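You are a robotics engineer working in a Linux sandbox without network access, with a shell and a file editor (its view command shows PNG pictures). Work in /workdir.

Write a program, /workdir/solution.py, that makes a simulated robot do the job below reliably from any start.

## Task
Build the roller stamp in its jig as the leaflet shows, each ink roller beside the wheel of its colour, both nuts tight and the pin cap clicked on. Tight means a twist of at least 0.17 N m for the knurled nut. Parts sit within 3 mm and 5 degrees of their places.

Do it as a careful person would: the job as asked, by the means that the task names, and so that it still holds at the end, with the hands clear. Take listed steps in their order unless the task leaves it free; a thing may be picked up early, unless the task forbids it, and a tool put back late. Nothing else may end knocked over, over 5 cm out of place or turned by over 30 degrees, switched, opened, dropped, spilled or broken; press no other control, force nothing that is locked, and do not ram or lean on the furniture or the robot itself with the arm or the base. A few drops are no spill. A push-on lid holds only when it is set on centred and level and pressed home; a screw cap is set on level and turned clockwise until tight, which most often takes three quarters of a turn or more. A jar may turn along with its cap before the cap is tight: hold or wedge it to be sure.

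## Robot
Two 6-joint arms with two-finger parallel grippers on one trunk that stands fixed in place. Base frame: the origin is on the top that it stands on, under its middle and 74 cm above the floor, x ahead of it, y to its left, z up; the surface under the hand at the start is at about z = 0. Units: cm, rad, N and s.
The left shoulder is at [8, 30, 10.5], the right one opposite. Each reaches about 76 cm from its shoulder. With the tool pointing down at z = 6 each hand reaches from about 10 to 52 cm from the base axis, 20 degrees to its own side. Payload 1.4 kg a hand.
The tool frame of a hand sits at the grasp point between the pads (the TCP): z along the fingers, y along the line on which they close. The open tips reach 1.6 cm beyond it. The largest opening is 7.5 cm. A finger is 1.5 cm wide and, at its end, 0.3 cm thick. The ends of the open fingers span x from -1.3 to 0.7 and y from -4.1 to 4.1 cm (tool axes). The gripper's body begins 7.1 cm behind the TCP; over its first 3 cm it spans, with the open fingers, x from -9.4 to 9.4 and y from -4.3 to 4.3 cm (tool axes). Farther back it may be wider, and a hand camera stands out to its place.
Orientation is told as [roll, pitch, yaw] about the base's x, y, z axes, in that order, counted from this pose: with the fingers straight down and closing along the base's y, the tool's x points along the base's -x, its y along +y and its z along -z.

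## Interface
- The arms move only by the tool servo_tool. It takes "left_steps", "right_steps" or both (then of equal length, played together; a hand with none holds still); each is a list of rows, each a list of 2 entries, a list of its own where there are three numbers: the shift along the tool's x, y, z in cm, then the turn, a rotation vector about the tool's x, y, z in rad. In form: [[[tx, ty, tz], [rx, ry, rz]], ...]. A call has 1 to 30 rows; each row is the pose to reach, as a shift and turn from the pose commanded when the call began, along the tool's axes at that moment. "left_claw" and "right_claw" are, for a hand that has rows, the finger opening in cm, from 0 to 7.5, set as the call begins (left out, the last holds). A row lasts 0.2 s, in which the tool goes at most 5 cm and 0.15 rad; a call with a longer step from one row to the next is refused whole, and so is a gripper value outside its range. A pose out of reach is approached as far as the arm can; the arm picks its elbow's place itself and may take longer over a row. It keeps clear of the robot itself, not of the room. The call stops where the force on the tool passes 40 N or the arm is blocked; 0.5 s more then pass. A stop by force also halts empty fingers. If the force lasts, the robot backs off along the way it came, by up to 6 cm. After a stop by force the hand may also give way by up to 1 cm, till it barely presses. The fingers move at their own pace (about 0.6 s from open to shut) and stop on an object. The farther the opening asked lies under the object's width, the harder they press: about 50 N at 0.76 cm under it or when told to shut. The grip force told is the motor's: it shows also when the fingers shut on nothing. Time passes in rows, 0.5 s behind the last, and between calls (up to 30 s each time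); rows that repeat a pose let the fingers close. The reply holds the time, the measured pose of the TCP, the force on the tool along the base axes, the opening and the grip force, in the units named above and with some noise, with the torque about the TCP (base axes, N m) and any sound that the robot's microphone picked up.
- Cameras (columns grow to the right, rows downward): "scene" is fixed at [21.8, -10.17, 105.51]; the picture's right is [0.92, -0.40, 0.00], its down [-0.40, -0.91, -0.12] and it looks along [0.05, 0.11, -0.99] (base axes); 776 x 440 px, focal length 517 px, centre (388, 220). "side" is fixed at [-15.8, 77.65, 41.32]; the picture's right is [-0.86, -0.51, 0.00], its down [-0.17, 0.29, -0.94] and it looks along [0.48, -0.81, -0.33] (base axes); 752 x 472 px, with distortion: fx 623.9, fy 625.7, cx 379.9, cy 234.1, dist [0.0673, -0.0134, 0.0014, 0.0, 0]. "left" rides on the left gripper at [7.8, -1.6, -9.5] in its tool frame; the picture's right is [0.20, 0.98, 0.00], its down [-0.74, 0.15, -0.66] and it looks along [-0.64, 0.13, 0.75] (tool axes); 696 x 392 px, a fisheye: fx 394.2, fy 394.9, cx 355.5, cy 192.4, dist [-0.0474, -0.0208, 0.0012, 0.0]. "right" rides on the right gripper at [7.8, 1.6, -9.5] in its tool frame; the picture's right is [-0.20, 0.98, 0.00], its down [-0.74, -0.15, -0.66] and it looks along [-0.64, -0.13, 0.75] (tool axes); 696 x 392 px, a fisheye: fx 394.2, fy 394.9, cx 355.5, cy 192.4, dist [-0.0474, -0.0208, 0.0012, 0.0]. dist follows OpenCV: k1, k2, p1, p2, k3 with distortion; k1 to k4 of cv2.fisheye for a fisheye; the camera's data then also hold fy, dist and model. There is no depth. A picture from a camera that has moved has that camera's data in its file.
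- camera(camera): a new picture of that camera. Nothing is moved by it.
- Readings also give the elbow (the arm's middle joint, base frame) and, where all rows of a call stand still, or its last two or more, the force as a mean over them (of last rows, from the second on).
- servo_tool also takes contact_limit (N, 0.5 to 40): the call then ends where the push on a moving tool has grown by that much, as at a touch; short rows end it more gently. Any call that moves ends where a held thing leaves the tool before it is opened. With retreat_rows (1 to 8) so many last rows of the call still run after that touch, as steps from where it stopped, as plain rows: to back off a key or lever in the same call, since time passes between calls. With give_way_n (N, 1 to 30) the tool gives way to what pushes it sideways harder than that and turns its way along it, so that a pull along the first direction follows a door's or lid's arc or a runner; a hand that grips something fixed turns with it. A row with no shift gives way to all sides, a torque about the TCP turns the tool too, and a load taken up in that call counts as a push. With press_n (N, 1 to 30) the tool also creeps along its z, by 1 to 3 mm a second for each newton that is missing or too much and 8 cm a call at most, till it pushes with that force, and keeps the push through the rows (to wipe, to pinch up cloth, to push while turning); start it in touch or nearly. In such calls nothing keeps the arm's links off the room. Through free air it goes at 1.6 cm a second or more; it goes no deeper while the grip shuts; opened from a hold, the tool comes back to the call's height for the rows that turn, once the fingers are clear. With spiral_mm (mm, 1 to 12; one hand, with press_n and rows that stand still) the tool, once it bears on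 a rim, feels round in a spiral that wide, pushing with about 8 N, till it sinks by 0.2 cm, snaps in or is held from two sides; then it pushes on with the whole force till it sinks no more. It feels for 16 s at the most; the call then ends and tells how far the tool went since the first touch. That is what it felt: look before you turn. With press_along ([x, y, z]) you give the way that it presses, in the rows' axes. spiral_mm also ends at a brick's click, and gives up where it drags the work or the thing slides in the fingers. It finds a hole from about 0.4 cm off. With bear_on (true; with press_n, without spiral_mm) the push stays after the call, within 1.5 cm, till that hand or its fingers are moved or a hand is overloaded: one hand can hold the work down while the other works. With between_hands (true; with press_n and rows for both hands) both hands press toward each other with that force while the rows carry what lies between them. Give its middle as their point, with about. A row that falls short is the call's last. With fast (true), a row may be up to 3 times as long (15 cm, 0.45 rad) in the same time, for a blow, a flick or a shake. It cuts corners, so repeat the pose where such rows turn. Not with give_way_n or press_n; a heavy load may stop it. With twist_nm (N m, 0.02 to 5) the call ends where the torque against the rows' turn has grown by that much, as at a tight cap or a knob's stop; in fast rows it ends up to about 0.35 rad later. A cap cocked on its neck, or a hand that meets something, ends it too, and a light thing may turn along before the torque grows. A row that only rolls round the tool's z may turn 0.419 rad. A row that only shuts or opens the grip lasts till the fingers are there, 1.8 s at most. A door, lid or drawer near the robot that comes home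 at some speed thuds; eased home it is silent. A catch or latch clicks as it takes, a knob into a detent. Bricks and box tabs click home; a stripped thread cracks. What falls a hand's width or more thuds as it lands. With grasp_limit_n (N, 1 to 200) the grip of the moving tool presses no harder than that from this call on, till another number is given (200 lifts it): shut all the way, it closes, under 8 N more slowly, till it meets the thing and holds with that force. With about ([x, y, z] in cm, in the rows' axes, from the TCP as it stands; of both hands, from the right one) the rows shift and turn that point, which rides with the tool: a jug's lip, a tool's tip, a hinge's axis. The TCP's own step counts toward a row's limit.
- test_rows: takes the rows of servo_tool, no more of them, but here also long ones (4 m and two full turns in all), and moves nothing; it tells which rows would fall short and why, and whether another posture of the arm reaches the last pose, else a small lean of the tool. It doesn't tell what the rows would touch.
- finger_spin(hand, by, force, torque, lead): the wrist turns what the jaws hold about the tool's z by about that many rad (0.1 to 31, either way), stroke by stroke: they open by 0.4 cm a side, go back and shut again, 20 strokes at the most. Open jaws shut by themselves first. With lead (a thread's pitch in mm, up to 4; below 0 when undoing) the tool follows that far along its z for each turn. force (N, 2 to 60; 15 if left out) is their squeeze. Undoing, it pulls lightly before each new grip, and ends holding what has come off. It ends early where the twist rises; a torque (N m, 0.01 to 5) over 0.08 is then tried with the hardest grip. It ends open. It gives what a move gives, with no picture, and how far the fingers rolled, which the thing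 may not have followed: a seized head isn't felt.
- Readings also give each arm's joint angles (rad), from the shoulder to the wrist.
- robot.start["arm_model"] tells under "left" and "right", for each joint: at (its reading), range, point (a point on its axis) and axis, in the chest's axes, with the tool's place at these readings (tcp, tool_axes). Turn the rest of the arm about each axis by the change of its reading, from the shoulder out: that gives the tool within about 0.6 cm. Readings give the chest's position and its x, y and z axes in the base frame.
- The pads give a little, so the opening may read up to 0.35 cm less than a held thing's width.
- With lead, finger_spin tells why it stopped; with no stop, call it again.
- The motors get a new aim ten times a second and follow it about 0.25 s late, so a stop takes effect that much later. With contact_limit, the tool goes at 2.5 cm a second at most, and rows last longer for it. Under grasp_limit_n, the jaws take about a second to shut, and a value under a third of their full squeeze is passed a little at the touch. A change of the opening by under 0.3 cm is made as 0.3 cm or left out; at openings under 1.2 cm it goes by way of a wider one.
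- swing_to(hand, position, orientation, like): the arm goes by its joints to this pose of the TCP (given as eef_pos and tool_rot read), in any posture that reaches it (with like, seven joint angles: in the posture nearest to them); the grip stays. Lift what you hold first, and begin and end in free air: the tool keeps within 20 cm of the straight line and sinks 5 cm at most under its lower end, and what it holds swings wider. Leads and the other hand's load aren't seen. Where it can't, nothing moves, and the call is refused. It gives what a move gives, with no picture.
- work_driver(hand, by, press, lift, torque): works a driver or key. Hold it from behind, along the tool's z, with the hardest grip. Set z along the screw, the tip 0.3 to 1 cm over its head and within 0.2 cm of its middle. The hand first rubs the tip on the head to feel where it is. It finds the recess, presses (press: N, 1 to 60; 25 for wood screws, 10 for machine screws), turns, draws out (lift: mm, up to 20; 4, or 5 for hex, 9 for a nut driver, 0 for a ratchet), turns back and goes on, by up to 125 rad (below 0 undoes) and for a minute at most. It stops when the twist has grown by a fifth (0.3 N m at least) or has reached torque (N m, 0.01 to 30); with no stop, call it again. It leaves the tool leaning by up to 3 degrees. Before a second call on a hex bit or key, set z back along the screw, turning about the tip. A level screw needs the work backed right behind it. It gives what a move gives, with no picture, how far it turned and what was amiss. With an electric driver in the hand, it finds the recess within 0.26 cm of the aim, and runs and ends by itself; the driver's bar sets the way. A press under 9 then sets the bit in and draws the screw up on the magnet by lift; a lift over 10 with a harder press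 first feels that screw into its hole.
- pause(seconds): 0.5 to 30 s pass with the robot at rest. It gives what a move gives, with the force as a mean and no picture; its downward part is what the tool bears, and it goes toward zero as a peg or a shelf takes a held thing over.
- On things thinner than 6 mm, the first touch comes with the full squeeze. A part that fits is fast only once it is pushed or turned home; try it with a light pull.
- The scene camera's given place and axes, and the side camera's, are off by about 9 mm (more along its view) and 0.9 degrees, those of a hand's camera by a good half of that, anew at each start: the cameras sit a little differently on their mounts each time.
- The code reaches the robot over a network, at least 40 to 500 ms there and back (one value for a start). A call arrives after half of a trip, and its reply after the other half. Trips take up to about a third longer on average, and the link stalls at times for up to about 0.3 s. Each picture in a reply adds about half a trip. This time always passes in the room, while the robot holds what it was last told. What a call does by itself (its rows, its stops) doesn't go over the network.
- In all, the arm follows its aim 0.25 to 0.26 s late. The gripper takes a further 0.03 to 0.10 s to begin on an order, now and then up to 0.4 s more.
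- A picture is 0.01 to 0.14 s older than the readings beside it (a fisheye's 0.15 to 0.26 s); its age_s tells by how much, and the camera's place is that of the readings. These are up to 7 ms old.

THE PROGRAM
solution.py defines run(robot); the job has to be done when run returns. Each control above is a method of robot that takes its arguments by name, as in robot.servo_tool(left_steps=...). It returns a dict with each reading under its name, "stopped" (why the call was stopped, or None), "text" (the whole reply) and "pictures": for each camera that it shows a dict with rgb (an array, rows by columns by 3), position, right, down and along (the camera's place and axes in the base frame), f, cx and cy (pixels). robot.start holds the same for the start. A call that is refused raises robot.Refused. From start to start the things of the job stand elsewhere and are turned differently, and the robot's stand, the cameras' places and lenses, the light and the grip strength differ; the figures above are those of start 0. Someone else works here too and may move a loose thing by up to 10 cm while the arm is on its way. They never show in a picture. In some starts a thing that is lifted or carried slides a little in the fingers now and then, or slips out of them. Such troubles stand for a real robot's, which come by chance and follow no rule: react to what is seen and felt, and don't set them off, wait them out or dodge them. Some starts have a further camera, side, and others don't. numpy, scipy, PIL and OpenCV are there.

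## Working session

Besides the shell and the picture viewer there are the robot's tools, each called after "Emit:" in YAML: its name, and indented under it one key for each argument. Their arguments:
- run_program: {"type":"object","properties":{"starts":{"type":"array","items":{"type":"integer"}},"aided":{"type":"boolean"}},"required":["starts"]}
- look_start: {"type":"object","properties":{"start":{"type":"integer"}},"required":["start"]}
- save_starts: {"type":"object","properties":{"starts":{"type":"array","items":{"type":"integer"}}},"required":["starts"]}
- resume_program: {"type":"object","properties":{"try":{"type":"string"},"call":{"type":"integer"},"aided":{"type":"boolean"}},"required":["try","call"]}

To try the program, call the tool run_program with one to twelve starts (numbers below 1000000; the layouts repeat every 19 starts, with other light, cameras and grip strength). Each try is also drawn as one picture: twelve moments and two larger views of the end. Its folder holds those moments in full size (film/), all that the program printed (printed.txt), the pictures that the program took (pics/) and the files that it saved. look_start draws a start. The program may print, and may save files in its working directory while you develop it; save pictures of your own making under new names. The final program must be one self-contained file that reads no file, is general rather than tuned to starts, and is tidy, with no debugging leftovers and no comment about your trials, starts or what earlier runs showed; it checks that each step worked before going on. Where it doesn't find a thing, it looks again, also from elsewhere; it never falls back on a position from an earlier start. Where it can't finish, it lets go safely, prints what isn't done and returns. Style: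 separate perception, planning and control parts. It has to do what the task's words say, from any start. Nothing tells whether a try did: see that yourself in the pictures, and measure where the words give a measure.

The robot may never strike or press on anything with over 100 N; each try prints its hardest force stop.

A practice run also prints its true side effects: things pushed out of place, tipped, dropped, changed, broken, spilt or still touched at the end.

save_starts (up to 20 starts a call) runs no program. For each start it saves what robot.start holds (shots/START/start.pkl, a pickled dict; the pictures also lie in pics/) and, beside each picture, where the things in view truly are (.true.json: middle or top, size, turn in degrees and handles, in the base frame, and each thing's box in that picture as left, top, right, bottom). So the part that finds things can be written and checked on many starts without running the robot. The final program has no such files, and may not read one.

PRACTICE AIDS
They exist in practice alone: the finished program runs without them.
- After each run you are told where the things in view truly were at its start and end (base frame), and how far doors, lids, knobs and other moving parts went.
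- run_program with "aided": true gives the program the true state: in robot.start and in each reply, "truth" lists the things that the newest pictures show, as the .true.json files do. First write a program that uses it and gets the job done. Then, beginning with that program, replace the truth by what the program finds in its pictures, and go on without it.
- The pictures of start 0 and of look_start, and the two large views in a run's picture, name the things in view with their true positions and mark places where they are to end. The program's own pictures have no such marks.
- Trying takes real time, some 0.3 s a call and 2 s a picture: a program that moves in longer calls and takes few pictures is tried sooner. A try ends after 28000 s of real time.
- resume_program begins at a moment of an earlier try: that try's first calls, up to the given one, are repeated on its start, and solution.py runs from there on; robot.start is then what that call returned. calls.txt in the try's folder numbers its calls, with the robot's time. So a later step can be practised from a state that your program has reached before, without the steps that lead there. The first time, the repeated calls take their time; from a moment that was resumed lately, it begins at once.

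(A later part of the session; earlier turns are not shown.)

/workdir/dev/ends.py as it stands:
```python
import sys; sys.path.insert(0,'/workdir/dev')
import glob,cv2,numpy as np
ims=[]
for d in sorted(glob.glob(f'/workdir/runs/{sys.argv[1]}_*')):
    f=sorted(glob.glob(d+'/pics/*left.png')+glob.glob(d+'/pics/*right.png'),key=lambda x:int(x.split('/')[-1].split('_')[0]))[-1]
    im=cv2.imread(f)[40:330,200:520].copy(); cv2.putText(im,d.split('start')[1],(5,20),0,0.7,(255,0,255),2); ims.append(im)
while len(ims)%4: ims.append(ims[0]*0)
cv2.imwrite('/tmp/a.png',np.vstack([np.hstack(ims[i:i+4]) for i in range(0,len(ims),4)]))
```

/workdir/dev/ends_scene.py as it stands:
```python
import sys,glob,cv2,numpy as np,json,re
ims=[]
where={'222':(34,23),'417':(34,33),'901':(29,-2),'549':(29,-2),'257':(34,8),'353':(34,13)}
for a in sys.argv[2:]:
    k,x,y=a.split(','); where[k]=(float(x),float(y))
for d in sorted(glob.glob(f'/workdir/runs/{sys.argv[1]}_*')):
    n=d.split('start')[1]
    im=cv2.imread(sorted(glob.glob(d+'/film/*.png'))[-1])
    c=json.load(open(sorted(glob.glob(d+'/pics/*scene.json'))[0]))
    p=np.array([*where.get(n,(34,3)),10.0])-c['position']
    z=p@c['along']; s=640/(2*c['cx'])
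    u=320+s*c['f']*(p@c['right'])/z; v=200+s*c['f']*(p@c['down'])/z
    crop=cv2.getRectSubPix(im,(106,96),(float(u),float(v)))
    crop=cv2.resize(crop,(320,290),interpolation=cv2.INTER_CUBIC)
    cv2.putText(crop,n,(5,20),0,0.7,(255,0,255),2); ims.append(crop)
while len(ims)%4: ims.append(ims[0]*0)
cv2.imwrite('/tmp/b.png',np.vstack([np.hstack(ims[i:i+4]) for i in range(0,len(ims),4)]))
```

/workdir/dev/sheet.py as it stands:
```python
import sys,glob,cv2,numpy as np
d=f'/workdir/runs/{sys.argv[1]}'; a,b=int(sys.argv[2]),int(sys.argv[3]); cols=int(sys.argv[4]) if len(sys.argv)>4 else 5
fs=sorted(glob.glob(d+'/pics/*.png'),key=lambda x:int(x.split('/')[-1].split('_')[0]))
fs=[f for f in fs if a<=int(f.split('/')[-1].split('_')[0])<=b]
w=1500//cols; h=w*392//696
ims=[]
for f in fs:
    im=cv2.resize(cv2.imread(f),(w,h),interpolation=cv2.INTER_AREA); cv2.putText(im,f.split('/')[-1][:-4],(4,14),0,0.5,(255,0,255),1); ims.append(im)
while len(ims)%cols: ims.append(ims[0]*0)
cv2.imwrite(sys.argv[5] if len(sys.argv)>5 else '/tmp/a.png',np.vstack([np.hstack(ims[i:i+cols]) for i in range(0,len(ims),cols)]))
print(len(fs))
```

View /tmp/a.png

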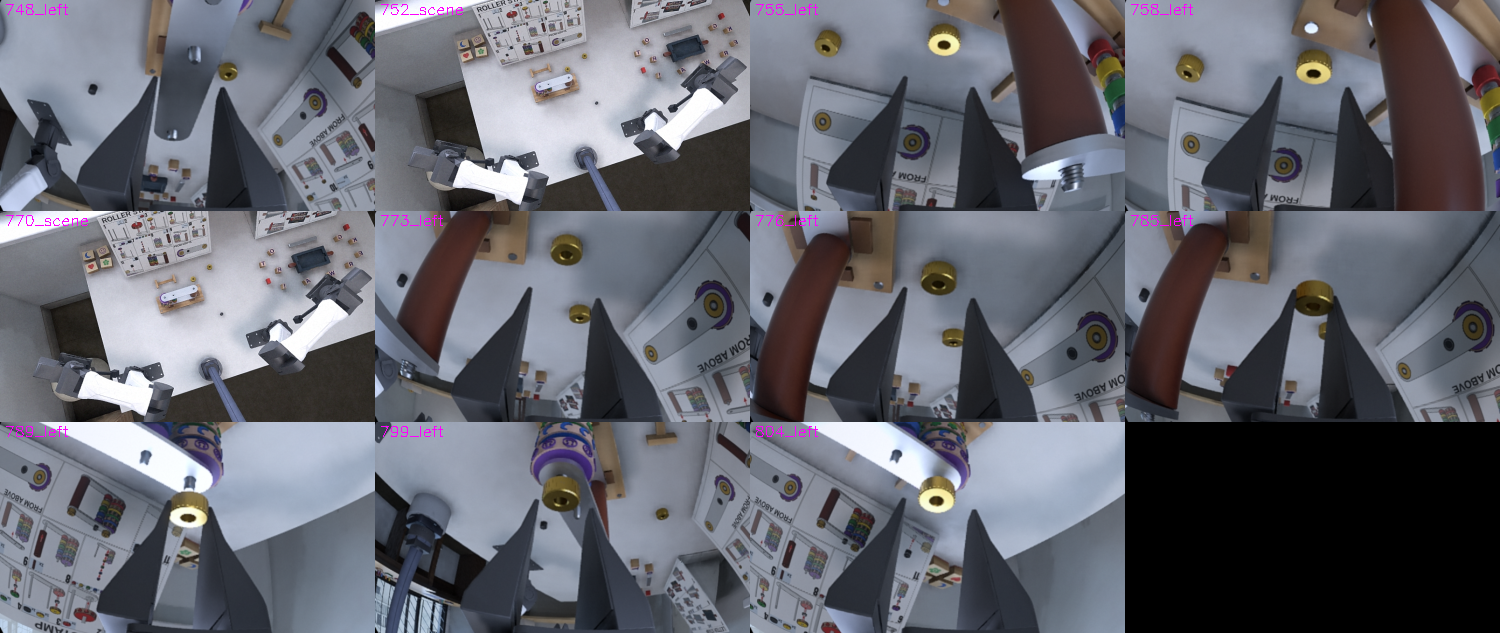

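View /tmp/b.png

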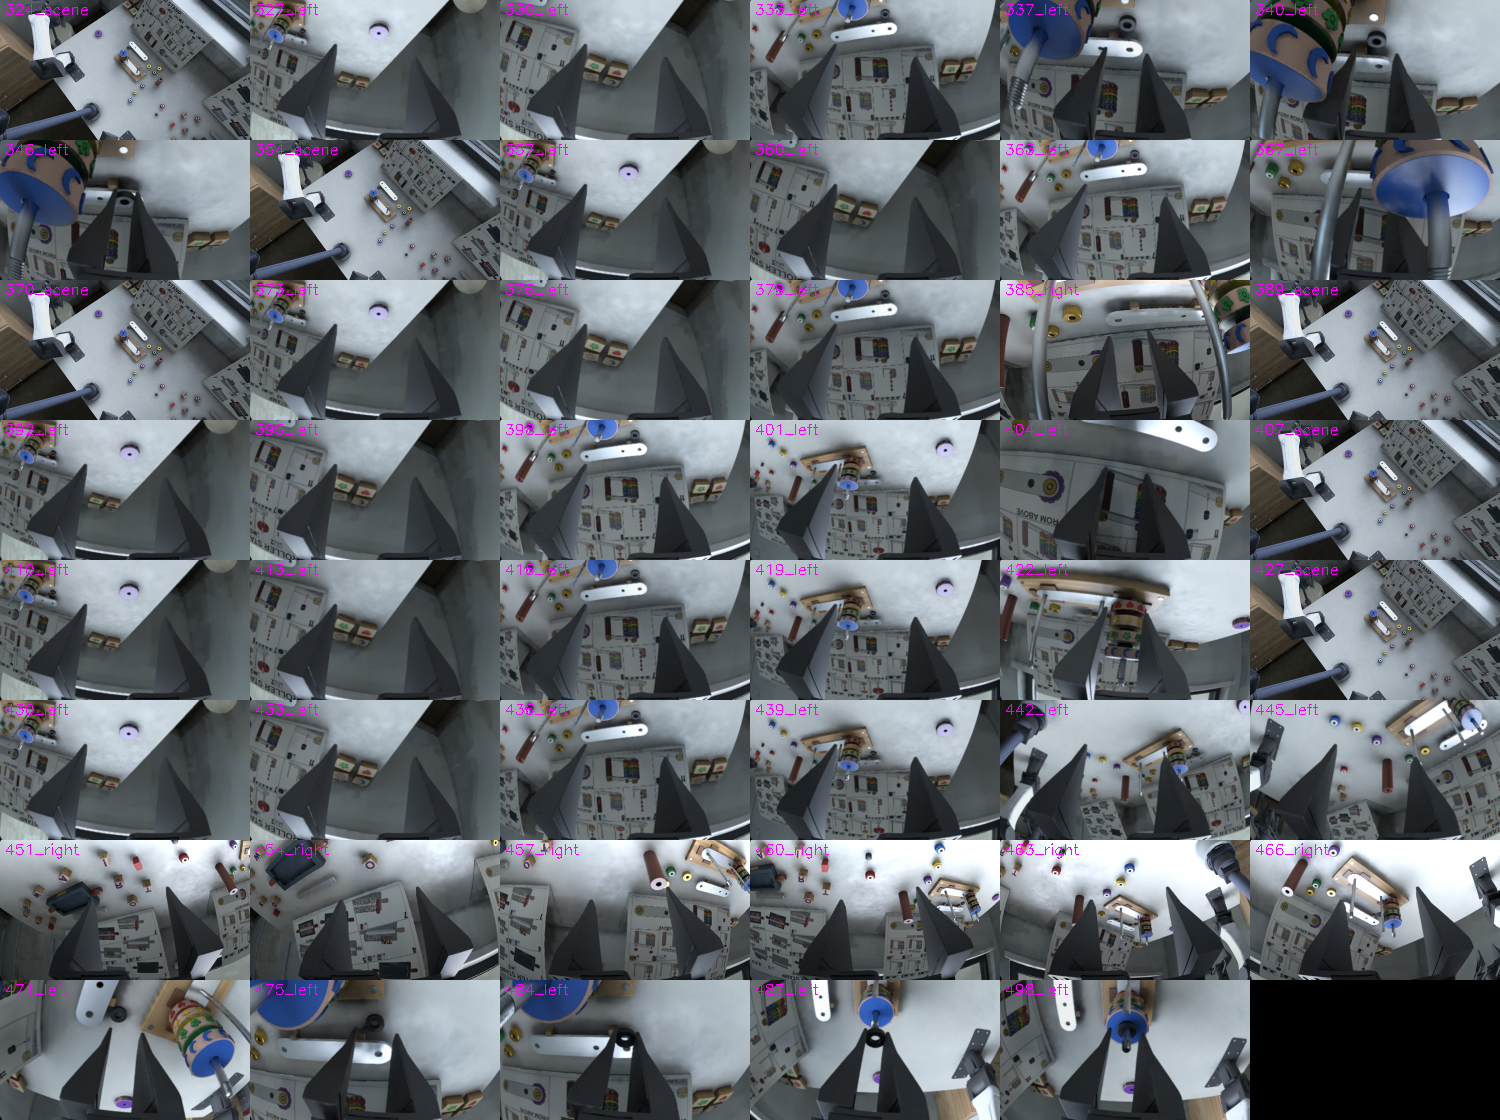

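Emit:
run_program:
  starts: [229,326,423,520,617,715,812,906,284,376,485,586]
  aided: false

```text
start 229: the program ran to its end; ended at 2161 s after 1055 calls; force stops 0; side effects: none; picture: runs/046_start229/film.png
truly, at the start (base frame, cm): red picture wheel middle [21.0, 5.0, 0.6], turned -35.0 degrees; red ink roller middle [21.0, -9.3, 1.0], turned -1.0 degrees; yellow picture wheel middle [46.0, 21.5, 0.6], turned -91.0 degrees; spacer ring middle [20.1, -1.1, 0.4], turned 168.0 degrees; yellow ink roller middle [37.2, -28.1, 1.0], turned 36.0 degrees; green picture wheel middle [19.8, 15.4, 0.6], turned 150.0 degrees; spacer ring middle [38.4, 16.5, 0.4], turned -13.0 degrees; green ink roller middle [38.6, -15.9, 1.0], turned 176.0 degrees; blue picture wheel middle [36.6, 23.5, 0.6], turned 98.0 degrees; spacer ring middle [14.6, -5.9, 0.4], turned 44.0 degrees; blue ink roller middle [36.2, -20.5, 1.0], turned -90.0 degrees; purple picture wheel middle [18.6, 26.5, 0.6], turned 81.0 degrees; spacer ring middle [40.2, -9.5, 0.4], turned 44.0 degrees; purple ink roller middle [32.6, -11.7, 1.0], turned -71.0 degrees; wooden grip middle [28.1, -0.5, 4.8], turned -127.0 degrees; side plate middle [44.0, 7.0, 1.3], turned -90.0 degrees
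truly, at the end (base frame, cm): red picture wheel middle [34.0, 9.3, 2.5], turned 168.0 degrees; red ink roller middle [34.0, 5.6, 2.6], turned -18.0 degrees; yellow picture wheel middle [34.1, 9.3, 4.4], turned 107.0 degrees; spacer ring middle [34.0, 9.3, 9.1], turned 22.0 degrees; yellow ink roller middle [34.0, 5.6, 4.5], turned -178.0 degrees; green picture wheel middle [34.0, 9.3, 6.3], turned -80.0 degrees; spacer ring middle [34.1, 9.3, 5.4], turned -13.0 degrees; green ink roller middle [34.0, 5.6, 6.4], turned -149.0 degrees; blue picture wheel middle [34.0, 9.3, 8.2], turned -72.0 degrees; spacer ring middle [34.0, 9.3, 3.5], turned -103.0 degrees; blue ink roller middle [34.0, 5.6, 8.3], turned 35.0 degrees; purple picture wheel middle [34.0, 9.3, 10.1], turned 132.0 degrees; purple ink roller middle [34.0, 5.6, 10.2], turned -94.0 degrees; wooden grip middle [33.9, -3.3, 6.4], turned -60.0 degrees; side plate middle [34.0, 3.1, 11.2], turned -91.0 degrees; knurled nut middle [34.1, 9.3, 12.2], turned 38.0 degrees
mounting the nut: stopped in row 8 (right hand): the held thing left the tool; the commanded pose is now the measured one
The stamp is built.

start 326: the program ran to its end; ended at 1910 s after 963 calls; force stops 0; side effects: none; picture: runs/046_start326/film.png
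truly, at the start (base frame, cm): red picture wheel middle [23.1, 6.8, 0.6], turned -33.0 degrees; red ink roller middle [20.7, -20.5, 1.0], turned -92.0 degrees; yellow picture wheel middle [43.9, 19.2, 0.6], turned -94.0 degrees; spacer ring middle [22.3, -6.0, 0.4], turned 150.0 degrees; yellow ink roller middle [29.9, -24.9, 1.0], turned 25.0 degrees; green picture wheel middle [12.3, 15.4, 0.6], turned 171.0 degrees; spacer ring middle [22.5, 21.5, 0.4], turned -90.0 degrees; green ink roller middle [35.4, -13.9, 1.0], turned -109.0 degrees; blue picture wheel middle [40.0, 27.1, 0.6], turned 19.0 degrees; spacer ring middle [31.6, 34.8, 0.4], turned -103.0 degrees; blue ink roller middle [16.1, -3.9, 1.0], turned -53.0 degrees; purple picture wheel middle [31.6, 25.8, 0.6], turned -112.0 degrees; spacer ring middle [38.9, -26.0, 0.4], turned 164.0 degrees; purple ink roller middle [26.2, -1.7, 1.0], turned 81.0 degrees; wooden grip middle [26.8, -18.9, 4.8], turned 143.0 degrees; side plate middle [44.0, 7.0, 1.3], turned -90.0 degrees
truly, at the end (base frame, cm): red picture wheel middle [34.0, 9.1, 2.5], turned -55.0 degrees; red ink roller middle [34.0, 5.4, 2.6], turned -107.0 degrees; yellow picture wheel middle [34.0, 9.1, 4.4], turned 144.0 degrees; spacer ring middle [34.1, 9.1, 3.5], turned -9.0 degrees; yellow ink roller middle [34.0, 5.4, 4.5], turned 87.0 degrees; green picture wheel middle [34.1, 9.1, 6.3], turned 122.0 degrees; green ink roller middle [34.0, 5.5, 6.4], turned -88.0 degrees; blue picture wheel middle [34.1, 9.1, 8.2], turned -52.0 degrees; spacer ring middle [34.1, 9.1, 5.4], turned -120.0 degrees; blue ink roller middle [34.0, 5.5, 8.3], turned -71.0 degrees; purple picture wheel middle [34.1, 9.1, 10.1], turned -169.0 degrees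; spacer ring middle [34.1, 9.1, 9.1], turned -156.0 degrees; purple ink roller middle [34.0, 5.5, 10.2], turned 86.0 degrees; wooden grip middle [33.9, -3.4, 6.4], turned 162.0 degrees; side plate middle [34.0, 2.9, 11.2], turned -91.0 degrees; knurled nut middle [34.1, 9.2, 12.2], turned 77.0 degrees
mounting the red roller: there is no room to take the red roller
mounting the green roller: the green roller is not where it was seen
The stamp is built.

start 423: the program ran to its end; ended at 1924 s after 960 calls; force stops 0; side effects: none; picture: runs/046_start423/film.png
truly, at the start (base frame, cm): red picture wheel middle [33.5, 20.7, 0.6], turned -79.0 degrees; red ink roller middle [13.8, -13.1, 1.0], turned -134.0 degrees; yellow picture wheel middle [43.3, 20.2, 0.6], turned 44.0 degrees; spacer ring middle [32.5, 30.9, 0.4], turned 177.0 degrees; yellow ink roller middle [46.4, -12.5, 1.0], turned -170.0 degrees; green picture wheel middle [20.7, 8.4, 0.6], turned -86.0 degrees; spacer ring middle [21.5, 30.3, 0.4], turned -46.0 degrees; green ink roller middle [41.3, -12.1, 1.0], turned -85.0 degrees; blue picture wheel middle [40.2, 36.3, 0.6], turned 56.0 degrees; spacer ring middle [38.5, -32.8, 0.4], turned -111.0 degrees; blue ink roller middle [12.2, -4.7, 1.0], turned 97.0 degrees; purple picture wheel middle [20.5, 22.9, 0.6], turned -62.0 degrees; spacer ring middle [25.9, -10.1, 0.4], turned 50.0 degrees; purple ink roller middle [34.3, -22.2, 1.0], turned 106.0 degrees; wooden grip middle [55.0, -26.5, 4.8], turned -166.0 degrees; side plate middle [44.0, 7.0, 1.3], turned -90.0 degrees
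truly, at the end (base frame, cm): red picture wheel middle [34.1, 9.3, 2.5], turned -60.0 degrees; red ink roller middle [34.0, 5.6, 2.6], turned -145.0 degrees; yellow picture wheel middle [34.1, 9.4, 4.4], turned 42.0 degrees; spacer ring middle [34.1, 9.3, 3.5], turned 156.0 degrees; yellow ink roller middle [34.0, 5.6, 4.5], turned -77.0 degrees; green picture wheel middle [34.1, 9.4, 6.3], turned -31.0 degrees; spacer ring middle [34.0, 9.3, 5.4], turned -7.0 degrees; green ink roller middle [34.0, 5.7, 6.4], turned -85.0 degrees; blue picture wheel middle [34.1, 9.3, 8.2], turned -135.0 degrees; spacer ring middle [34.1, 9.3, 9.1], turned 16.0 degrees; blue ink roller middle [34.0, 5.6, 8.3], turned 86.0 degrees; purple picture wheel middle [34.1, 9.3, 10.1], turned 17.0 degrees; spacer ring middle [34.1, 9.4, 7.2], turned -61.0 degrees; purple ink roller middle [34.0, 5.7, 10.2], turned 132.0 degrees; wooden grip middle [33.9, -3.2, 6.4], turned -127.0 degrees; side plate middle [34.0, 3.1, 11.2], turned -91.0 degrees
The stamp is built.

start 520: the program ran to its end; ended at 1896 s after 991 calls; force stops 0; side effects: none; picture: runs/046_start520/film.png
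truly, at the start (base frame, cm): red picture wheel middle [32.5, 22.4, 0.6], turned -82.0 degrees; red ink roller middle [44.5, -24.5, 1.0], turned -162.0 degrees; yellow picture wheel middle [45.2, 21.9, 0.6], turned 150.0 degrees; spacer ring middle [20.5, 12.2, 0.4], turned -144.0 degrees; yellow ink roller middle [36.8, -19.3, 1.0], turned -13.0 degrees; green picture wheel middle [19.1, 18.1, 0.6], turned 97.0 degrees; spacer ring middle [38.6, -11.4, 0.4], turned 115.0 degrees; green ink roller middle [28.3, -13.4, 1.0], turned -96.0 degrees; blue picture wheel middle [38.6, 34.7, 0.6], turned 148.0 degrees; spacer ring middle [38.0, -27.6, 0.4], turned -147.0 degrees; blue ink roller middle [20.6, 0.6, 1.0], turned -150.0 degrees; purple picture wheel middle [17.2, 30.5, 0.6], turned -125.0 degrees; spacer ring middle [47.9, 12.8, 0.4], turned -93.0 degrees; purple ink roller middle [24.2, -5.8, 1.0], turned 42.0 degrees; wooden grip middle [18.3, -4.2, 4.8], turned -2.0 degrees; side plate middle [44.0, 7.0, 1.3], turned -90.0 degrees
truly, at the end (base frame, cm): red picture wheel middle [34.1, 9.2, 2.5], turned -75.0 degrees; red ink roller middle [34.0, 5.5, 2.6], turned -108.0 degrees; yellow picture wheel middle [34.1, 9.2, 4.4], turned 140.0 degrees; spacer ring middle [34.1, 9.2, 3.5], turned 34.0 degrees; yellow ink roller middle [34.0, 5.5, 4.5], turned 7.0 degrees; green picture wheel middle [34.1, 9.2, 6.3], turned -153.0 degrees; spacer ring middle [34.1, 9.2, 9.1], turned 96.0 degrees; green ink roller middle [34.1, 5.5, 6.4], turned -96.0 degrees; blue picture wheel middle [34.1, 9.2, 8.2], turned 57.0 degrees; spacer ring middle [34.1, 9.2, 5.4], turned -40.0 degrees; blue ink roller middle [34.1, 5.5, 8.3], turned 80.0 degrees; purple picture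 wheel middle [34.1, 9.2, 10.1], turned -96.0 degrees; spacer ring middle [34.1, 9.2, 7.2], turned 177.0 degrees; purple ink roller middle [34.1, 5.5, 10.2], turned -47.0 degrees; wooden grip middle [33.9, -3.4, 6.4], turned -12.0 degrees; side plate middle [34.0, 3.0, 11.3], turned -91.0 degrees
mounting the nut: the stamp does not show as it should
The stamp is built.

start 617: the program ran to its end; ended at 1832 s after 980 calls; force stops 0; side effects: none; picture: runs/046_start617/film.png
truly, at the start (base frame, cm): red picture wheel middle [31.7, 20.8, 0.6], turned -83.0 degrees; red ink roller middle [16.7, -17.3, 1.0], turned 169.0 degrees; yellow picture wheel middle [46.2, 21.6, 0.6], turned -116.0 degrees; spacer ring middle [14.1, 17.3, 0.4], turned 61.0 degrees; yellow ink roller middle [30.1, -18.6, 1.0], turned 90.0 degrees; green picture wheel middle [18.6, 7.7, 0.6], turned 179.0 degrees; spacer ring middle [11.2, -14.1, 0.4], turned -145.0 degrees; green ink roller middle [44.5, -9.0, 1.0], turned 3.0 degrees; blue picture wheel middle [36.3, 29.8, 0.6], turned -101.0 degrees; spacer ring middle [24.4, 8.7, 0.4], turned 70.0 degrees; blue ink roller middle [16.6, -8.1, 1.0], turned -168.0 degrees; purple picture wheel middle [28.8, 28.2, 0.6], turned 20.0 degrees; spacer ring middle [35.5, -12.4, 0.4], turned -149.0 degrees; purple ink roller middle [21.4, -6.2, 1.0], turned 169.0 degrees; wooden grip middle [39.7, -25.3, 4.8], turned -1.0 degrees; side plate middle [44.0, 7.0, 1.3], turned -90.0 degrees
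truly, at the end (base frame, cm): red picture wheel middle [34.1, 9.3, 2.5], turned 110.0 degrees; red ink roller middle [34.0, 5.6, 2.6], turned 169.0 degrees; yellow picture wheel middle [34.1, 9.4, 4.4], turned 165.0 degrees; spacer ring middle [34.1, 9.4, 3.5], turned 160.0 degrees; yellow ink roller middle [34.1, 5.7, 4.5], turned 100.0 degrees; green picture wheel middle [34.1, 9.3, 6.3], turned -129.0 degrees; spacer ring middle [34.1, 9.3, 9.1], turned -151.0 degrees; green ink roller middle [34.1, 5.7, 6.4], turned -9.0 degrees; blue picture wheel middle [34.1, 9.3, 8.2], turned 177.0 degrees; spacer ring middle [34.1, 9.3, 5.4], turned 81.0 degrees; blue ink roller middle [34.0, 5.7, 8.3], turned -143.0 degrees; purple picture wheel middle [34.1, 9.3, 10.1], turned -62.0 degrees; spacer ring middle [34.1, 9.3, 7.2], turned -168.0 degrees; purple ink roller middle [34.0, 5.7, 10.2], turned 148.0 degrees; wooden grip middle [34.0, -3.2, 6.4], turned 30.0 degrees; side plate middle [34.0, 3.1, 11.3], turned -91.0 degrees
The stamp is built.

start 715: the program ran to its end; ended at 2147 s after 1058 calls; force stops 0; side effects: none; picture: runs/046_start715/film.png
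truly, at the start (base frame, cm): red picture wheel middle [32.6, 22.5, 0.6], turned 65.0 degrees; red ink roller middle [29.5, -22.2, 1.0], turned -48.0 degrees; yellow picture wheel middle [41.1, 22.4, 0.6], turned -114.0 degrees; spacer ring middle [47.9, 20.6, 0.4], turned -171.0 degrees; yellow ink roller middle [35.7, -24.4, 1.0], turned -36.0 degrees; green picture wheel middle [16.3, 5.6, 0.6], turned 161.0 degrees; spacer ring middle [28.9, 13.3, 0.4], turned -64.0 degrees; green ink roller middle [37.3, -15.1, 1.0], turned -79.0 degrees; blue picture wheel middle [46.1, 33.8, 0.6], turned -112.0 degrees; spacer ring middle [48.9, 4.7, 0.4], turned -167.0 degrees; blue ink roller middle [11.9, -12.1, 1.0], turned -92.0 degrees; purple picture wheel middle [38.7, 30.6, 0.6], turned 4.0 degrees; spacer ring middle [31.0, -32.5, 0.4], turned -58.0 degrees; purple ink roller middle [21.3, -9.9, 1.0], turned -2.0 degrees; wooden grip middle [50.9, -23.2, 4.8], turned 50.0 degrees; side plate middle [44.0, 7.0, 1.3], turned -90.0 degrees
truly, at the end (base frame, cm): red picture wheel middle [34.0, 9.2, 2.5], turned 130.0 degrees; red ink roller middle [34.0, 5.5, 2.6], turned -19.0 degrees; yellow picture wheel middle [34.0, 9.2, 4.4], turned 70.0 degrees; yellow ink roller middle [34.0, 5.5, 4.5], turned 90.0 degrees; green picture wheel middle [34.0, 9.2, 6.3], turned -155.0 degrees; green ink roller middle [34.0, 5.5, 6.4], turned -61.0 degrees; blue picture wheel middle [34.0, 9.2, 8.2], turned -123.0 degrees; spacer ring middle [34.0, 9.2, 7.2], turned 95.0 degrees; blue ink roller middle [34.0, 5.5, 8.3], turned -152.0 degrees; purple picture wheel middle [34.0, 9.2, 10.1], turned -179.0 degrees; spacer ring middle [34.0, 9.2, 5.4], turned 74.0 degrees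; purple ink roller middle [34.0, 5.5, 10.2], turned -19.0 degrees; wooden grip middle [33.9, -3.4, 6.4], turned 79.0 degrees; side plate middle [34.0, 2.9, 11.2], turned -91.0 degrees; knurled nut middle [34.1, 9.2, 12.2], turned -66.0 degrees; knurled nut middle [33.9, -3.3, 12.2], turned -25.0 degrees
The stamp is built.

start 812: the program ran to its end; ended at 1960 s after 1060 calls; force stops 0; side effects: none; picture: runs/046_start812/film.png
truly, at the start (base frame, cm): red picture wheel middle [32.0, 12.6, 0.6], turned 53.0 degrees; red ink roller middle [24.6, -8.3, 1.0], turned 111.0 degrees; yellow picture wheel middle [44.0, 20.3, 0.6], turned 167.0 degrees; spacer ring middle [32.1, -25.8, 0.4], turned 35.0 degrees; yellow ink roller middle [41.2, -27.6, 1.0], turned -6.0 degrees; green picture wheel middle [9.6, 8.4, 0.6], turned -16.0 degrees; spacer ring middle [19.5, 7.0, 0.4], turned 42.0 degrees; green ink roller middle [43.2, -10.9, 1.0], turned -13.0 degrees; blue picture wheel middle [48.9, 29.4, 0.6], turned -43.0 degrees; spacer ring middle [46.6, -18.9, 0.4], turned -134.0 degrees; blue ink roller middle [12.7, -3.7, 1.0], turned 51.0 degrees; purple picture wheel middle [26.5, 24.3, 0.6], turned 171.0 degrees; spacer ring middle [25.9, -35.1, 0.4], turned 24.0 degrees; purple ink roller middle [18.4, -6.9, 1.0], turned 139.0 degrees; wooden grip middle [38.4, -34.0, 4.8], turned 113.0 degrees; side plate middle [44.0, 2.0, 1.3], turned -90.0 degrees
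truly, at the end (base frame, cm): red picture wheel middle [34.1, 4.1, 2.5], turned -91.0 degrees; red ink roller middle [34.1, 0.5, 2.6], turned 101.0 degrees; yellow picture wheel middle [34.0, 4.2, 4.4], turned 86.0 degrees; spacer ring middle [34.1, 4.2, 7.2], turned 65.0 degrees; yellow ink roller middle [34.0, 0.5, 4.5], turned 141.0 degrees; green picture wheel middle [34.0, 4.2, 6.3], turned -85.0 degrees; spacer ring middle [34.1, 4.1, 3.5], turned -1.0 degrees; green ink roller middle [34.0, 0.5, 6.4], turned 41.0 degrees; blue picture wheel middle [34.0, 4.1, 8.2], turned -131.0 degrees; spacer ring middle [34.0, 4.2, 9.1], turned -102.0 degrees; blue ink roller middle [34.0, 0.5, 8.3], turned 73.0 degrees; purple picture wheel middle [34.1, 4.2, 10.1], turned 117.0 degrees; spacer ring middle [34.0, 4.2, 5.4], turned 146.0 degrees; purple ink roller middle [34.0, 0.5, 10.2], turned -176.0 degrees; wooden grip middle [33.9, -8.4, 6.4], turned 160.0 degrees; side plate middle [34.0, -2.0, 11.3], turned -91.0 degrees
mounting the yellow wheel: the yellow wheel is not where it was seen
tightening the nut: the nut is not on its rod
The stamp is built.

start 906: the program ran to its end; ended at 2167 s after 1082 calls; force stops 0; side effects: none; picture: runs/046_start906/film.png
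truly, at the start (base frame, cm): red picture wheel middle [33.8, 41.8, 0.6], turned -97.0 degrees; red ink roller middle [18.1, -2.3, 1.0], turned -145.0 degrees; yellow picture wheel middle [42.9, 41.4, 0.6], turned -72.0 degrees; spacer ring middle [45.8, 35.0, 0.4], turned 179.0 degrees; yellow ink roller middle [37.6, 2.2, 1.0], turned 161.0 degrees; green picture wheel middle [21.2, 24.1, 0.6], turned -61.0 degrees; spacer ring middle [28.2, 3.7, 0.4], turned -47.0 degrees; green ink roller middle [46.2, 9.0, 1.0], turned -74.0 degrees; blue picture wheel middle [34.8, 50.3, 0.6], turned -113.0 degrees; spacer ring middle [26.4, 43.6, 0.4], turned -21.0 degrees; blue ink roller middle [21.3, 3.8, 1.0], turned 21.0 degrees; purple picture wheel middle [13.2, 44.3, 0.6], turned 102.0 degrees; spacer ring middle [33.0, 6.3, 0.4], turned -76.0 degrees; purple ink roller middle [38.1, 7.3, 1.0], turned -91.0 degrees; wooden grip middle [14.0, 12.5, 4.8], turned -55.0 degrees; side plate middle [44.0, 27.0, 1.3], turned -90.0 degrees
truly, at the end (base frame, cm): red picture wheel middle [34.0, 29.3, 2.5], turned -88.0 degrees; red ink roller middle [34.0, 25.6, 2.6], turned -67.0 degrees; yellow picture wheel middle [34.0, 29.3, 4.4], turned -107.0 degrees; yellow ink roller middle [34.0, 25.6, 4.5], turned -143.0 degrees; green picture wheel middle [34.0, 29.3, 6.3], turned 19.0 degrees; spacer ring middle [34.0, 29.3, 3.5], turned 3.0 degrees; green ink roller middle [34.0, 25.6, 6.4], turned -25.0 degrees; blue picture wheel middle [34.0, 29.3, 8.2], turned -143.0 degrees; spacer ring middle [34.0, 29.3, 7.2], turned 168.0 degrees; blue ink roller middle [34.0, 25.6, 8.3], turned -113.0 degrees; purple picture wheel middle [34.1, 29.3, 10.1], turned -105.0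 degrees; spacer ring middle [34.0, 29.3, 5.4], turned 159.0 degrees; purple ink roller middle [34.0, 25.6, 10.2], turned -58.0 degrees; wooden grip middle [33.9, 16.8, 6.4], turned -38.0 degrees; side plate middle [34.0, 23.1, 11.2], turned -91.0 degrees; knurled nut middle [33.9, 16.8, 12.2], turned -88.0 degrees
mounting the spacer: the spacer is not where it was seen
mounting the pin cap: the left hand can't get where it should
The stamp is built.

start 284: the program ran to its end; ended at 2038 s after 1067 calls; force stops 0; side effects: none; picture: runs/046_start284/film.png
truly, at the start (base frame, cm): red picture wheel middle [22.1, 34.7, 0.6], turned -126.0 degrees; red ink roller middle [34.7, 12.5, 1.0], turned 81.0 degrees; yellow picture wheel middle [36.5, 48.4, 0.6], turned 116.0 degrees; spacer ring middle [39.7, 65.3, 0.4], turned -16.0 degrees; yellow ink roller middle [30.7, 6.0, 1.0], turned -82.0 degrees; green picture wheel middle [24.1, 43.1, 0.6], turned 17.0 degrees; spacer ring middle [43.5, 23.1, 0.4], turned -162.0 degrees; green ink roller middle [45.2, 17.9, 1.0], turned 157.0 degrees; blue picture wheel middle [46.4, 65.4, 0.6], turned -123.0 degrees; spacer ring middle [18.6, 22.8, 0.4], turned -152.0 degrees; blue ink roller middle [14.4, 12.6, 1.0], turned -82.0 degrees; purple picture wheel middle [25.9, 51.3, 0.6], turned -115.0 degrees; spacer ring middle [13.4, 58.8, 0.4], turned -128.0 degrees; purple ink roller middle [24.6, 21.2, 1.0], turned 106.0 degrees; wooden grip middle [56.8, 5.9, 4.8], turned 115.0 degrees; side plate middle [44.0, 37.0, 1.3], turned -90.0 degrees
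truly, at the end (base frame, cm): red picture wheel middle [34.1, 39.3, 2.5], turned -53.0 degrees; red ink roller middle [34.1, 35.6, 2.6], turned -76.0 degrees; yellow picture wheel middle [34.1, 39.3, 4.4], turned 130.0 degrees; spacer ring middle [34.1, 39.3, 5.4], turned -50.0 degrees; yellow ink roller middle [34.1, 35.6, 4.5], turned -28.0 degrees; green picture wheel middle [34.1, 39.3, 6.3], turned 39.0 degrees; spacer ring middle [34.1, 39.3, 9.1], turned -39.0 degrees; green ink roller middle [34.1, 35.6, 6.4], turned -168.0 degrees; blue picture wheel middle [34.1, 39.3, 8.2], turned -102.0 degrees; spacer ring middle [34.1, 39.3, 3.5], turned 74.0 degrees; blue ink roller middle [34.1, 35.6, 8.3], turned -101.0 degrees; purple picture wheel middle [34.1, 39.3, 10.1], turned -163.0 degrees; spacer ring middle [34.1, 39.3, 7.2], turned 162.0 degrees; purple ink roller middle [34.1, 35.6, 10.2], turned 107.0 degrees; wooden grip middle [34.0, 26.8, 6.4], turned 134.0 degrees; side plate middle [34.1, 33.1, 11.2], turned -91.0 degrees
mounting the grip: the stamp does not show as it should
The stamp is built.

start 376: the program ran to its end; ended at 2167 s after 973 calls; force stops 0; side effects: none; picture: runs/046_start376/film.png
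truly, at the start (base frame, cm): red picture wheel middle [23.0, 14.5, 0.6], turned -114.0 degrees; red ink roller middle [27.7, -23.9, 1.0], turned -59.0 degrees; yellow picture wheel middle [38.0, 21.1, 0.6], turned -112.0 degrees; spacer ring middle [20.2, -12.3, 0.4], turned -88.0 degrees; yellow ink roller middle [38.0, -22.2, 1.0], turned -4.0 degrees; green picture wheel middle [27.4, 27.6, 0.6], turned -3.0 degrees; spacer ring middle [16.7, -7.7, 0.4], turned -169.0 degrees; green ink roller middle [38.0, -13.9, 1.0], turned 85.0 degrees; blue picture wheel middle [38.5, 31.8, 0.6], turned -8.0 degrees; spacer ring middle [19.3, 0.5, 0.4], turned 107.0 degrees; blue ink roller middle [7.8, -3.4, 1.0], turned 110.0 degrees; purple picture wheel middle [17.1, 27.5, 0.6], turned 99.0 degrees; spacer ring middle [26.4, -3.1, 0.4], turned -86.0 degrees; purple ink roller middle [30.0, -13.1, 1.0], turned -163.0 degrees; wooden grip middle [45.1, -22.3, 4.8], turned 8.0 degrees; side plate middle [44.0, 7.0, 1.3], turned -90.0 degrees
truly, at the end (base frame, cm): red picture wheel middle [34.1, 9.2, 2.5], turned 47.0 degrees; red ink roller middle [34.0, 5.5, 2.6], turned 78.0 degrees; yellow picture wheel middle [34.1, 9.2, 4.4], turned -113.0 degrees; spacer ring middle [34.1, 9.2, 9.1], turned 173.0 degrees; yellow ink roller middle [34.0, 5.5, 4.5], turned 68.0 degrees; green picture wheel middle [34.1, 9.2, 6.3], turned 89.0 degrees; spacer ring middle [34.1, 9.2, 5.4], turned 81.0 degrees; green ink roller middle [34.1, 5.5, 6.4], turned 109.0 degrees; blue picture wheel middle [34.1, 9.2, 8.2], turned -26.0 degrees; spacer ring middle [34.0, 9.2, 7.2], turned 154.0 degrees; blue ink roller middle [34.1, 5.5, 8.3], turned 53.0 degrees; purple picture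 wheel middle [34.1, 9.2, 10.1], turned 140.0 degrees; spacer ring middle [34.1, 9.2, 3.5], turned 139.0 degrees; purple ink roller middle [34.1, 5.5, 10.2], turned 170.0 degrees; wooden grip middle [33.9, -3.3, 6.4], turned 39.0 degrees; side plate middle [34.0, 3.0, 11.2], turned -91.0 degrees
The stamp is built.

start 485: the program ran to its end; ended at 1920 s after 1045 calls; force stops 0; side effects: none; picture: runs/046_start485/film.png
truly, at the start (base frame, cm): red picture wheel middle [34.8, 24.9, 0.6], turned 100.0 degrees; red ink roller middle [32.2, -22.3, 1.0], turned -25.0 degrees; yellow picture wheel middle [45.0, 27.4, 0.6], turned -88.0 degrees; spacer ring middle [40.7, 17.8, 0.4], turned 179.0 degrees; yellow ink roller middle [25.3, -6.7, 1.0], turned -13.0 degrees; green picture wheel middle [19.7, 25.5, 0.6], turned -102.0 degrees; spacer ring middle [7.4, 0.8, 0.4], turned -116.0 degrees; green ink roller middle [42.0, -4.8, 1.0], turned -76.0 degrees; blue picture wheel middle [45.5, 36.0, 0.6], turned -17.0 degrees; spacer ring middle [14.9, 6.7, 0.4], turned -70.0 degrees; blue ink roller middle [20.4, -8.5, 1.0], turned 3.0 degrees; purple picture wheel middle [32.5, 37.8, 0.6], turned -58.0 degrees; spacer ring middle [30.2, -13.7, 0.4], turned 64.0 degrees; purple ink roller middle [31.2, -6.5, 1.0], turned -47.0 degrees; wooden grip middle [39.5, -10.8, 4.8], turned 150.0 degrees; side plate middle [44.0, 12.0, 1.3], turned -90.0 degrees
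truly, at the end (base frame, cm): red picture wheel middle [34.1, 14.2, 2.5], turned 144.0 degrees; red ink roller middle [34.0, 10.5, 2.6], turned 68.0 degrees; yellow picture wheel middle [34.0, 14.1, 4.4], turned 100.0 degrees; yellow ink roller middle [34.0, 10.5, 4.5], turned -112.0 degrees; green picture wheel middle [34.0, 14.1, 6.3], turned -39.0 degrees; spacer ring middle [34.0, 14.1, 7.2], turned 38.0 degrees; green ink roller middle [34.0, 10.5, 6.4], turned 17.0 degrees; blue picture wheel middle [34.0, 14.1, 8.2], turned -44.0 degrees; spacer ring middle [34.0, 14.1, 3.5], turned -6.0 degrees; blue ink roller middle [34.0, 10.5, 8.3], turned -28.0 degrees; purple picture wheel middle [34.0, 14.1, 10.1], turned 103.0 degrees; spacer ring middle [34.0, 14.1, 5.4], turned 21.0 degrees; purple ink roller middle [34.0, 10.5, 10.2], turned -45.0 degrees; wooden grip middle [33.9, 1.6, 6.4], turned 160.0 degrees; side plate middle [34.0, 7.9, 11.2], turned -91.0 degrees; knurled nut middle [34.0, 14.2, 12.2], turned 148.0 degrees
The stamp is built.

start 586: the program ran to its end; ended at 1971 s after 1111 calls; force stops 0; side effects: none; picture: runs/046_start586/film.png
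truly, at the start (base frame, cm): red picture wheel middle [21.5, 17.3, 0.6], turned -12.0 degrees; red ink roller middle [28.4, -21.2, 1.0], turned 77.0 degrees; yellow picture wheel middle [36.6, 26.1, 0.6], turned -88.0 degrees; spacer ring middle [43.5, 17.8, 0.4], turned -150.0 degrees; yellow ink roller middle [36.4, -18.6, 1.0], turned 33.0 degrees; green picture wheel middle [15.5, 27.0, 0.6], turned 36.0 degrees; spacer ring middle [18.2, 4.8, 0.4], turned -159.0 degrees; green ink roller middle [38.6, -13.6, 1.0], turned -91.0 degrees; blue picture wheel middle [45.9, 24.8, 0.6], turned 128.0 degrees; spacer ring middle [33.6, -27.9, 0.4], turned 55.0 degrees; blue ink roller middle [11.4, -3.5, 1.0], turned 13.0 degrees; purple picture wheel middle [35.6, 34.3, 0.6], turned 140.0 degrees; spacer ring middle [11.9, -9.9, 0.4], turned -1.0 degrees; purple ink roller middle [22.9, -2.7, 1.0], turned -70.0 degrees; wooden grip middle [32.4, -34.0, 4.8], turned 112.0 degrees; side plate middle [44.0, 7.0, 1.3], turned -90.0 degrees
truly, at the end (base frame, cm): red picture wheel middle [34.0, 9.3, 2.5], turned 111.0 degrees; red ink roller middle [34.0, 5.6, 2.6], turned -156.0 degrees; yellow picture wheel middle [34.0, 9.2, 4.4], turned -136.0 degrees; spacer ring middle [34.0, 9.2, 9.1], turned 90.0 degrees; yellow ink roller middle [34.0, 5.6, 4.5], turned 49.0 degrees; green picture wheel middle [34.0, 9.2, 6.3], turned 107.0 degrees; spacer ring middle [34.0, 9.2, 3.5], turned -97.0 degrees; green ink roller middle [34.0, 5.6, 6.4], turned 8.0 degrees; blue picture wheel middle [34.0, 9.2, 8.2], turned 58.0 degrees; spacer ring middle [34.1, 9.2, 7.2], turned -125.0 degrees; blue ink roller middle [34.0, 5.6, 8.3], turned -2.0 degrees; purple picture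 wheel middle [34.0, 9.2, 10.1], turned 58.0 degrees; spacer ring middle [34.0, 9.2, 5.4], turned -13.0 degrees; purple ink roller middle [34.0, 5.6, 10.2], turned -106.0 degrees; wooden grip middle [33.9, -3.3, 6.4], turned -113.0 degrees; side plate middle [34.0, 3.0, 11.2], turned -91.0 degrees
The stamp is built.
```

```bash
cd /workdir && python dev/ends.py 046 && python dev/ends_scene.py 046 812,34,-2 906,34,23 284,34,33 485,34,8 && for d in runs/045_* runs/046_*; do cmp -s $d/solution.py solution.py || echo "differs: $d"; done; echo compared; ls runs/046_start229/pics | grep png | sort -n | tail -42 | tr '\n' ' '; echo; ls runs/046_start812/pics | grep png | sort -n | tail -42 | tr '\n' ' '
```

```text
compared
567_right.png 571_scene.png 574_left.png 577_left.png 585_left.png 588_left.png 597_left.png 601_scene.png 604_left.png 607_left.png 613_left.png 616_left.png 619_left.png 631_left.png 637_left.png 774_left.png 777_left.png 780_left.png 783_scene.png 786_right.png 789_right.png 797_right.png 804_left.png 807_left.png 811_scene.png 814_right.png 817_right.png 825_right.png 828_right.png 840_right.png 844_right.png 1054_right.png 1059_left.png 1063_left.png 1066_scene.png 1069_right.png 1072_right.png 1080_right.png 1083_right.png 1089_right.png 1095_left.png 1100_right.png 
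551_right.png 558_right.png 563_scene.png 566_right.png 569_right.png 577_right.png 580_right.png 591_right.png 596_scene.png 599_left.png 602_left.png 608_left.png 611_left.png 620_left.png 624_scene.png 627_right.png 630_right.png 638_right.png 641_right.png 653_right.png 660_left.png 796_left.png 799_left.png 802_left.png 805_scene.png 808_right.png 811_right.png 819_right.png 822_right.png 834_right.png 839_right.png 855_right.png 1059_right.png 1064_left.png 1067_left.png 1070_scene.png 1074_left.png 1077_left.png 1085_left.png 1088_left.png 1096_left.png 1102_right.png 
```

View /tmp/a.png

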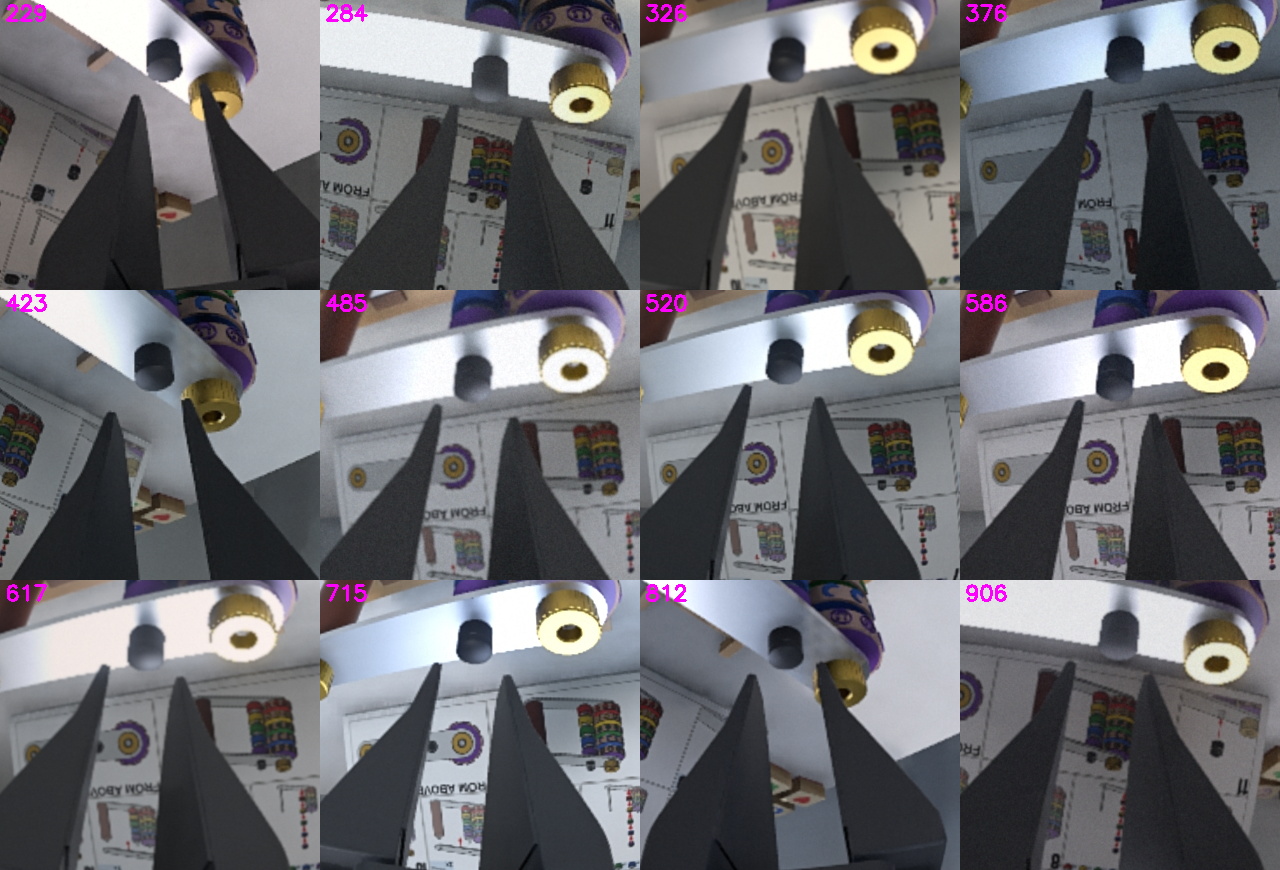

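View /tmp/b.png

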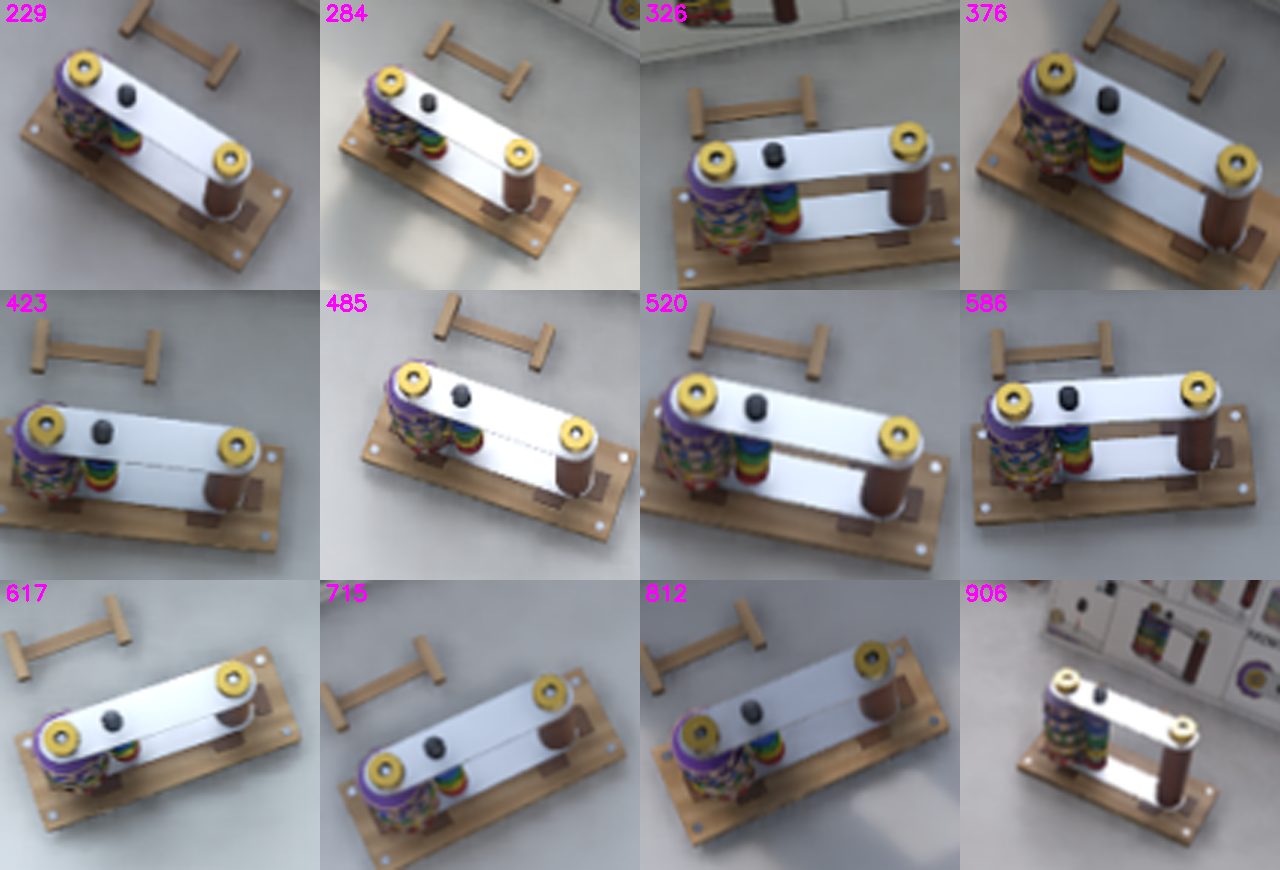

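```bash
cd /workdir && python dev/sheet.py 046_start229 783 845 4 /tmp/a.png; python dev/sheet.py 046_start812 819 1064 3 /tmp/b.png; python dev/sheet.py 045_start319 130 260 6 /tmp/c.png
```

```text
13
7
21
```

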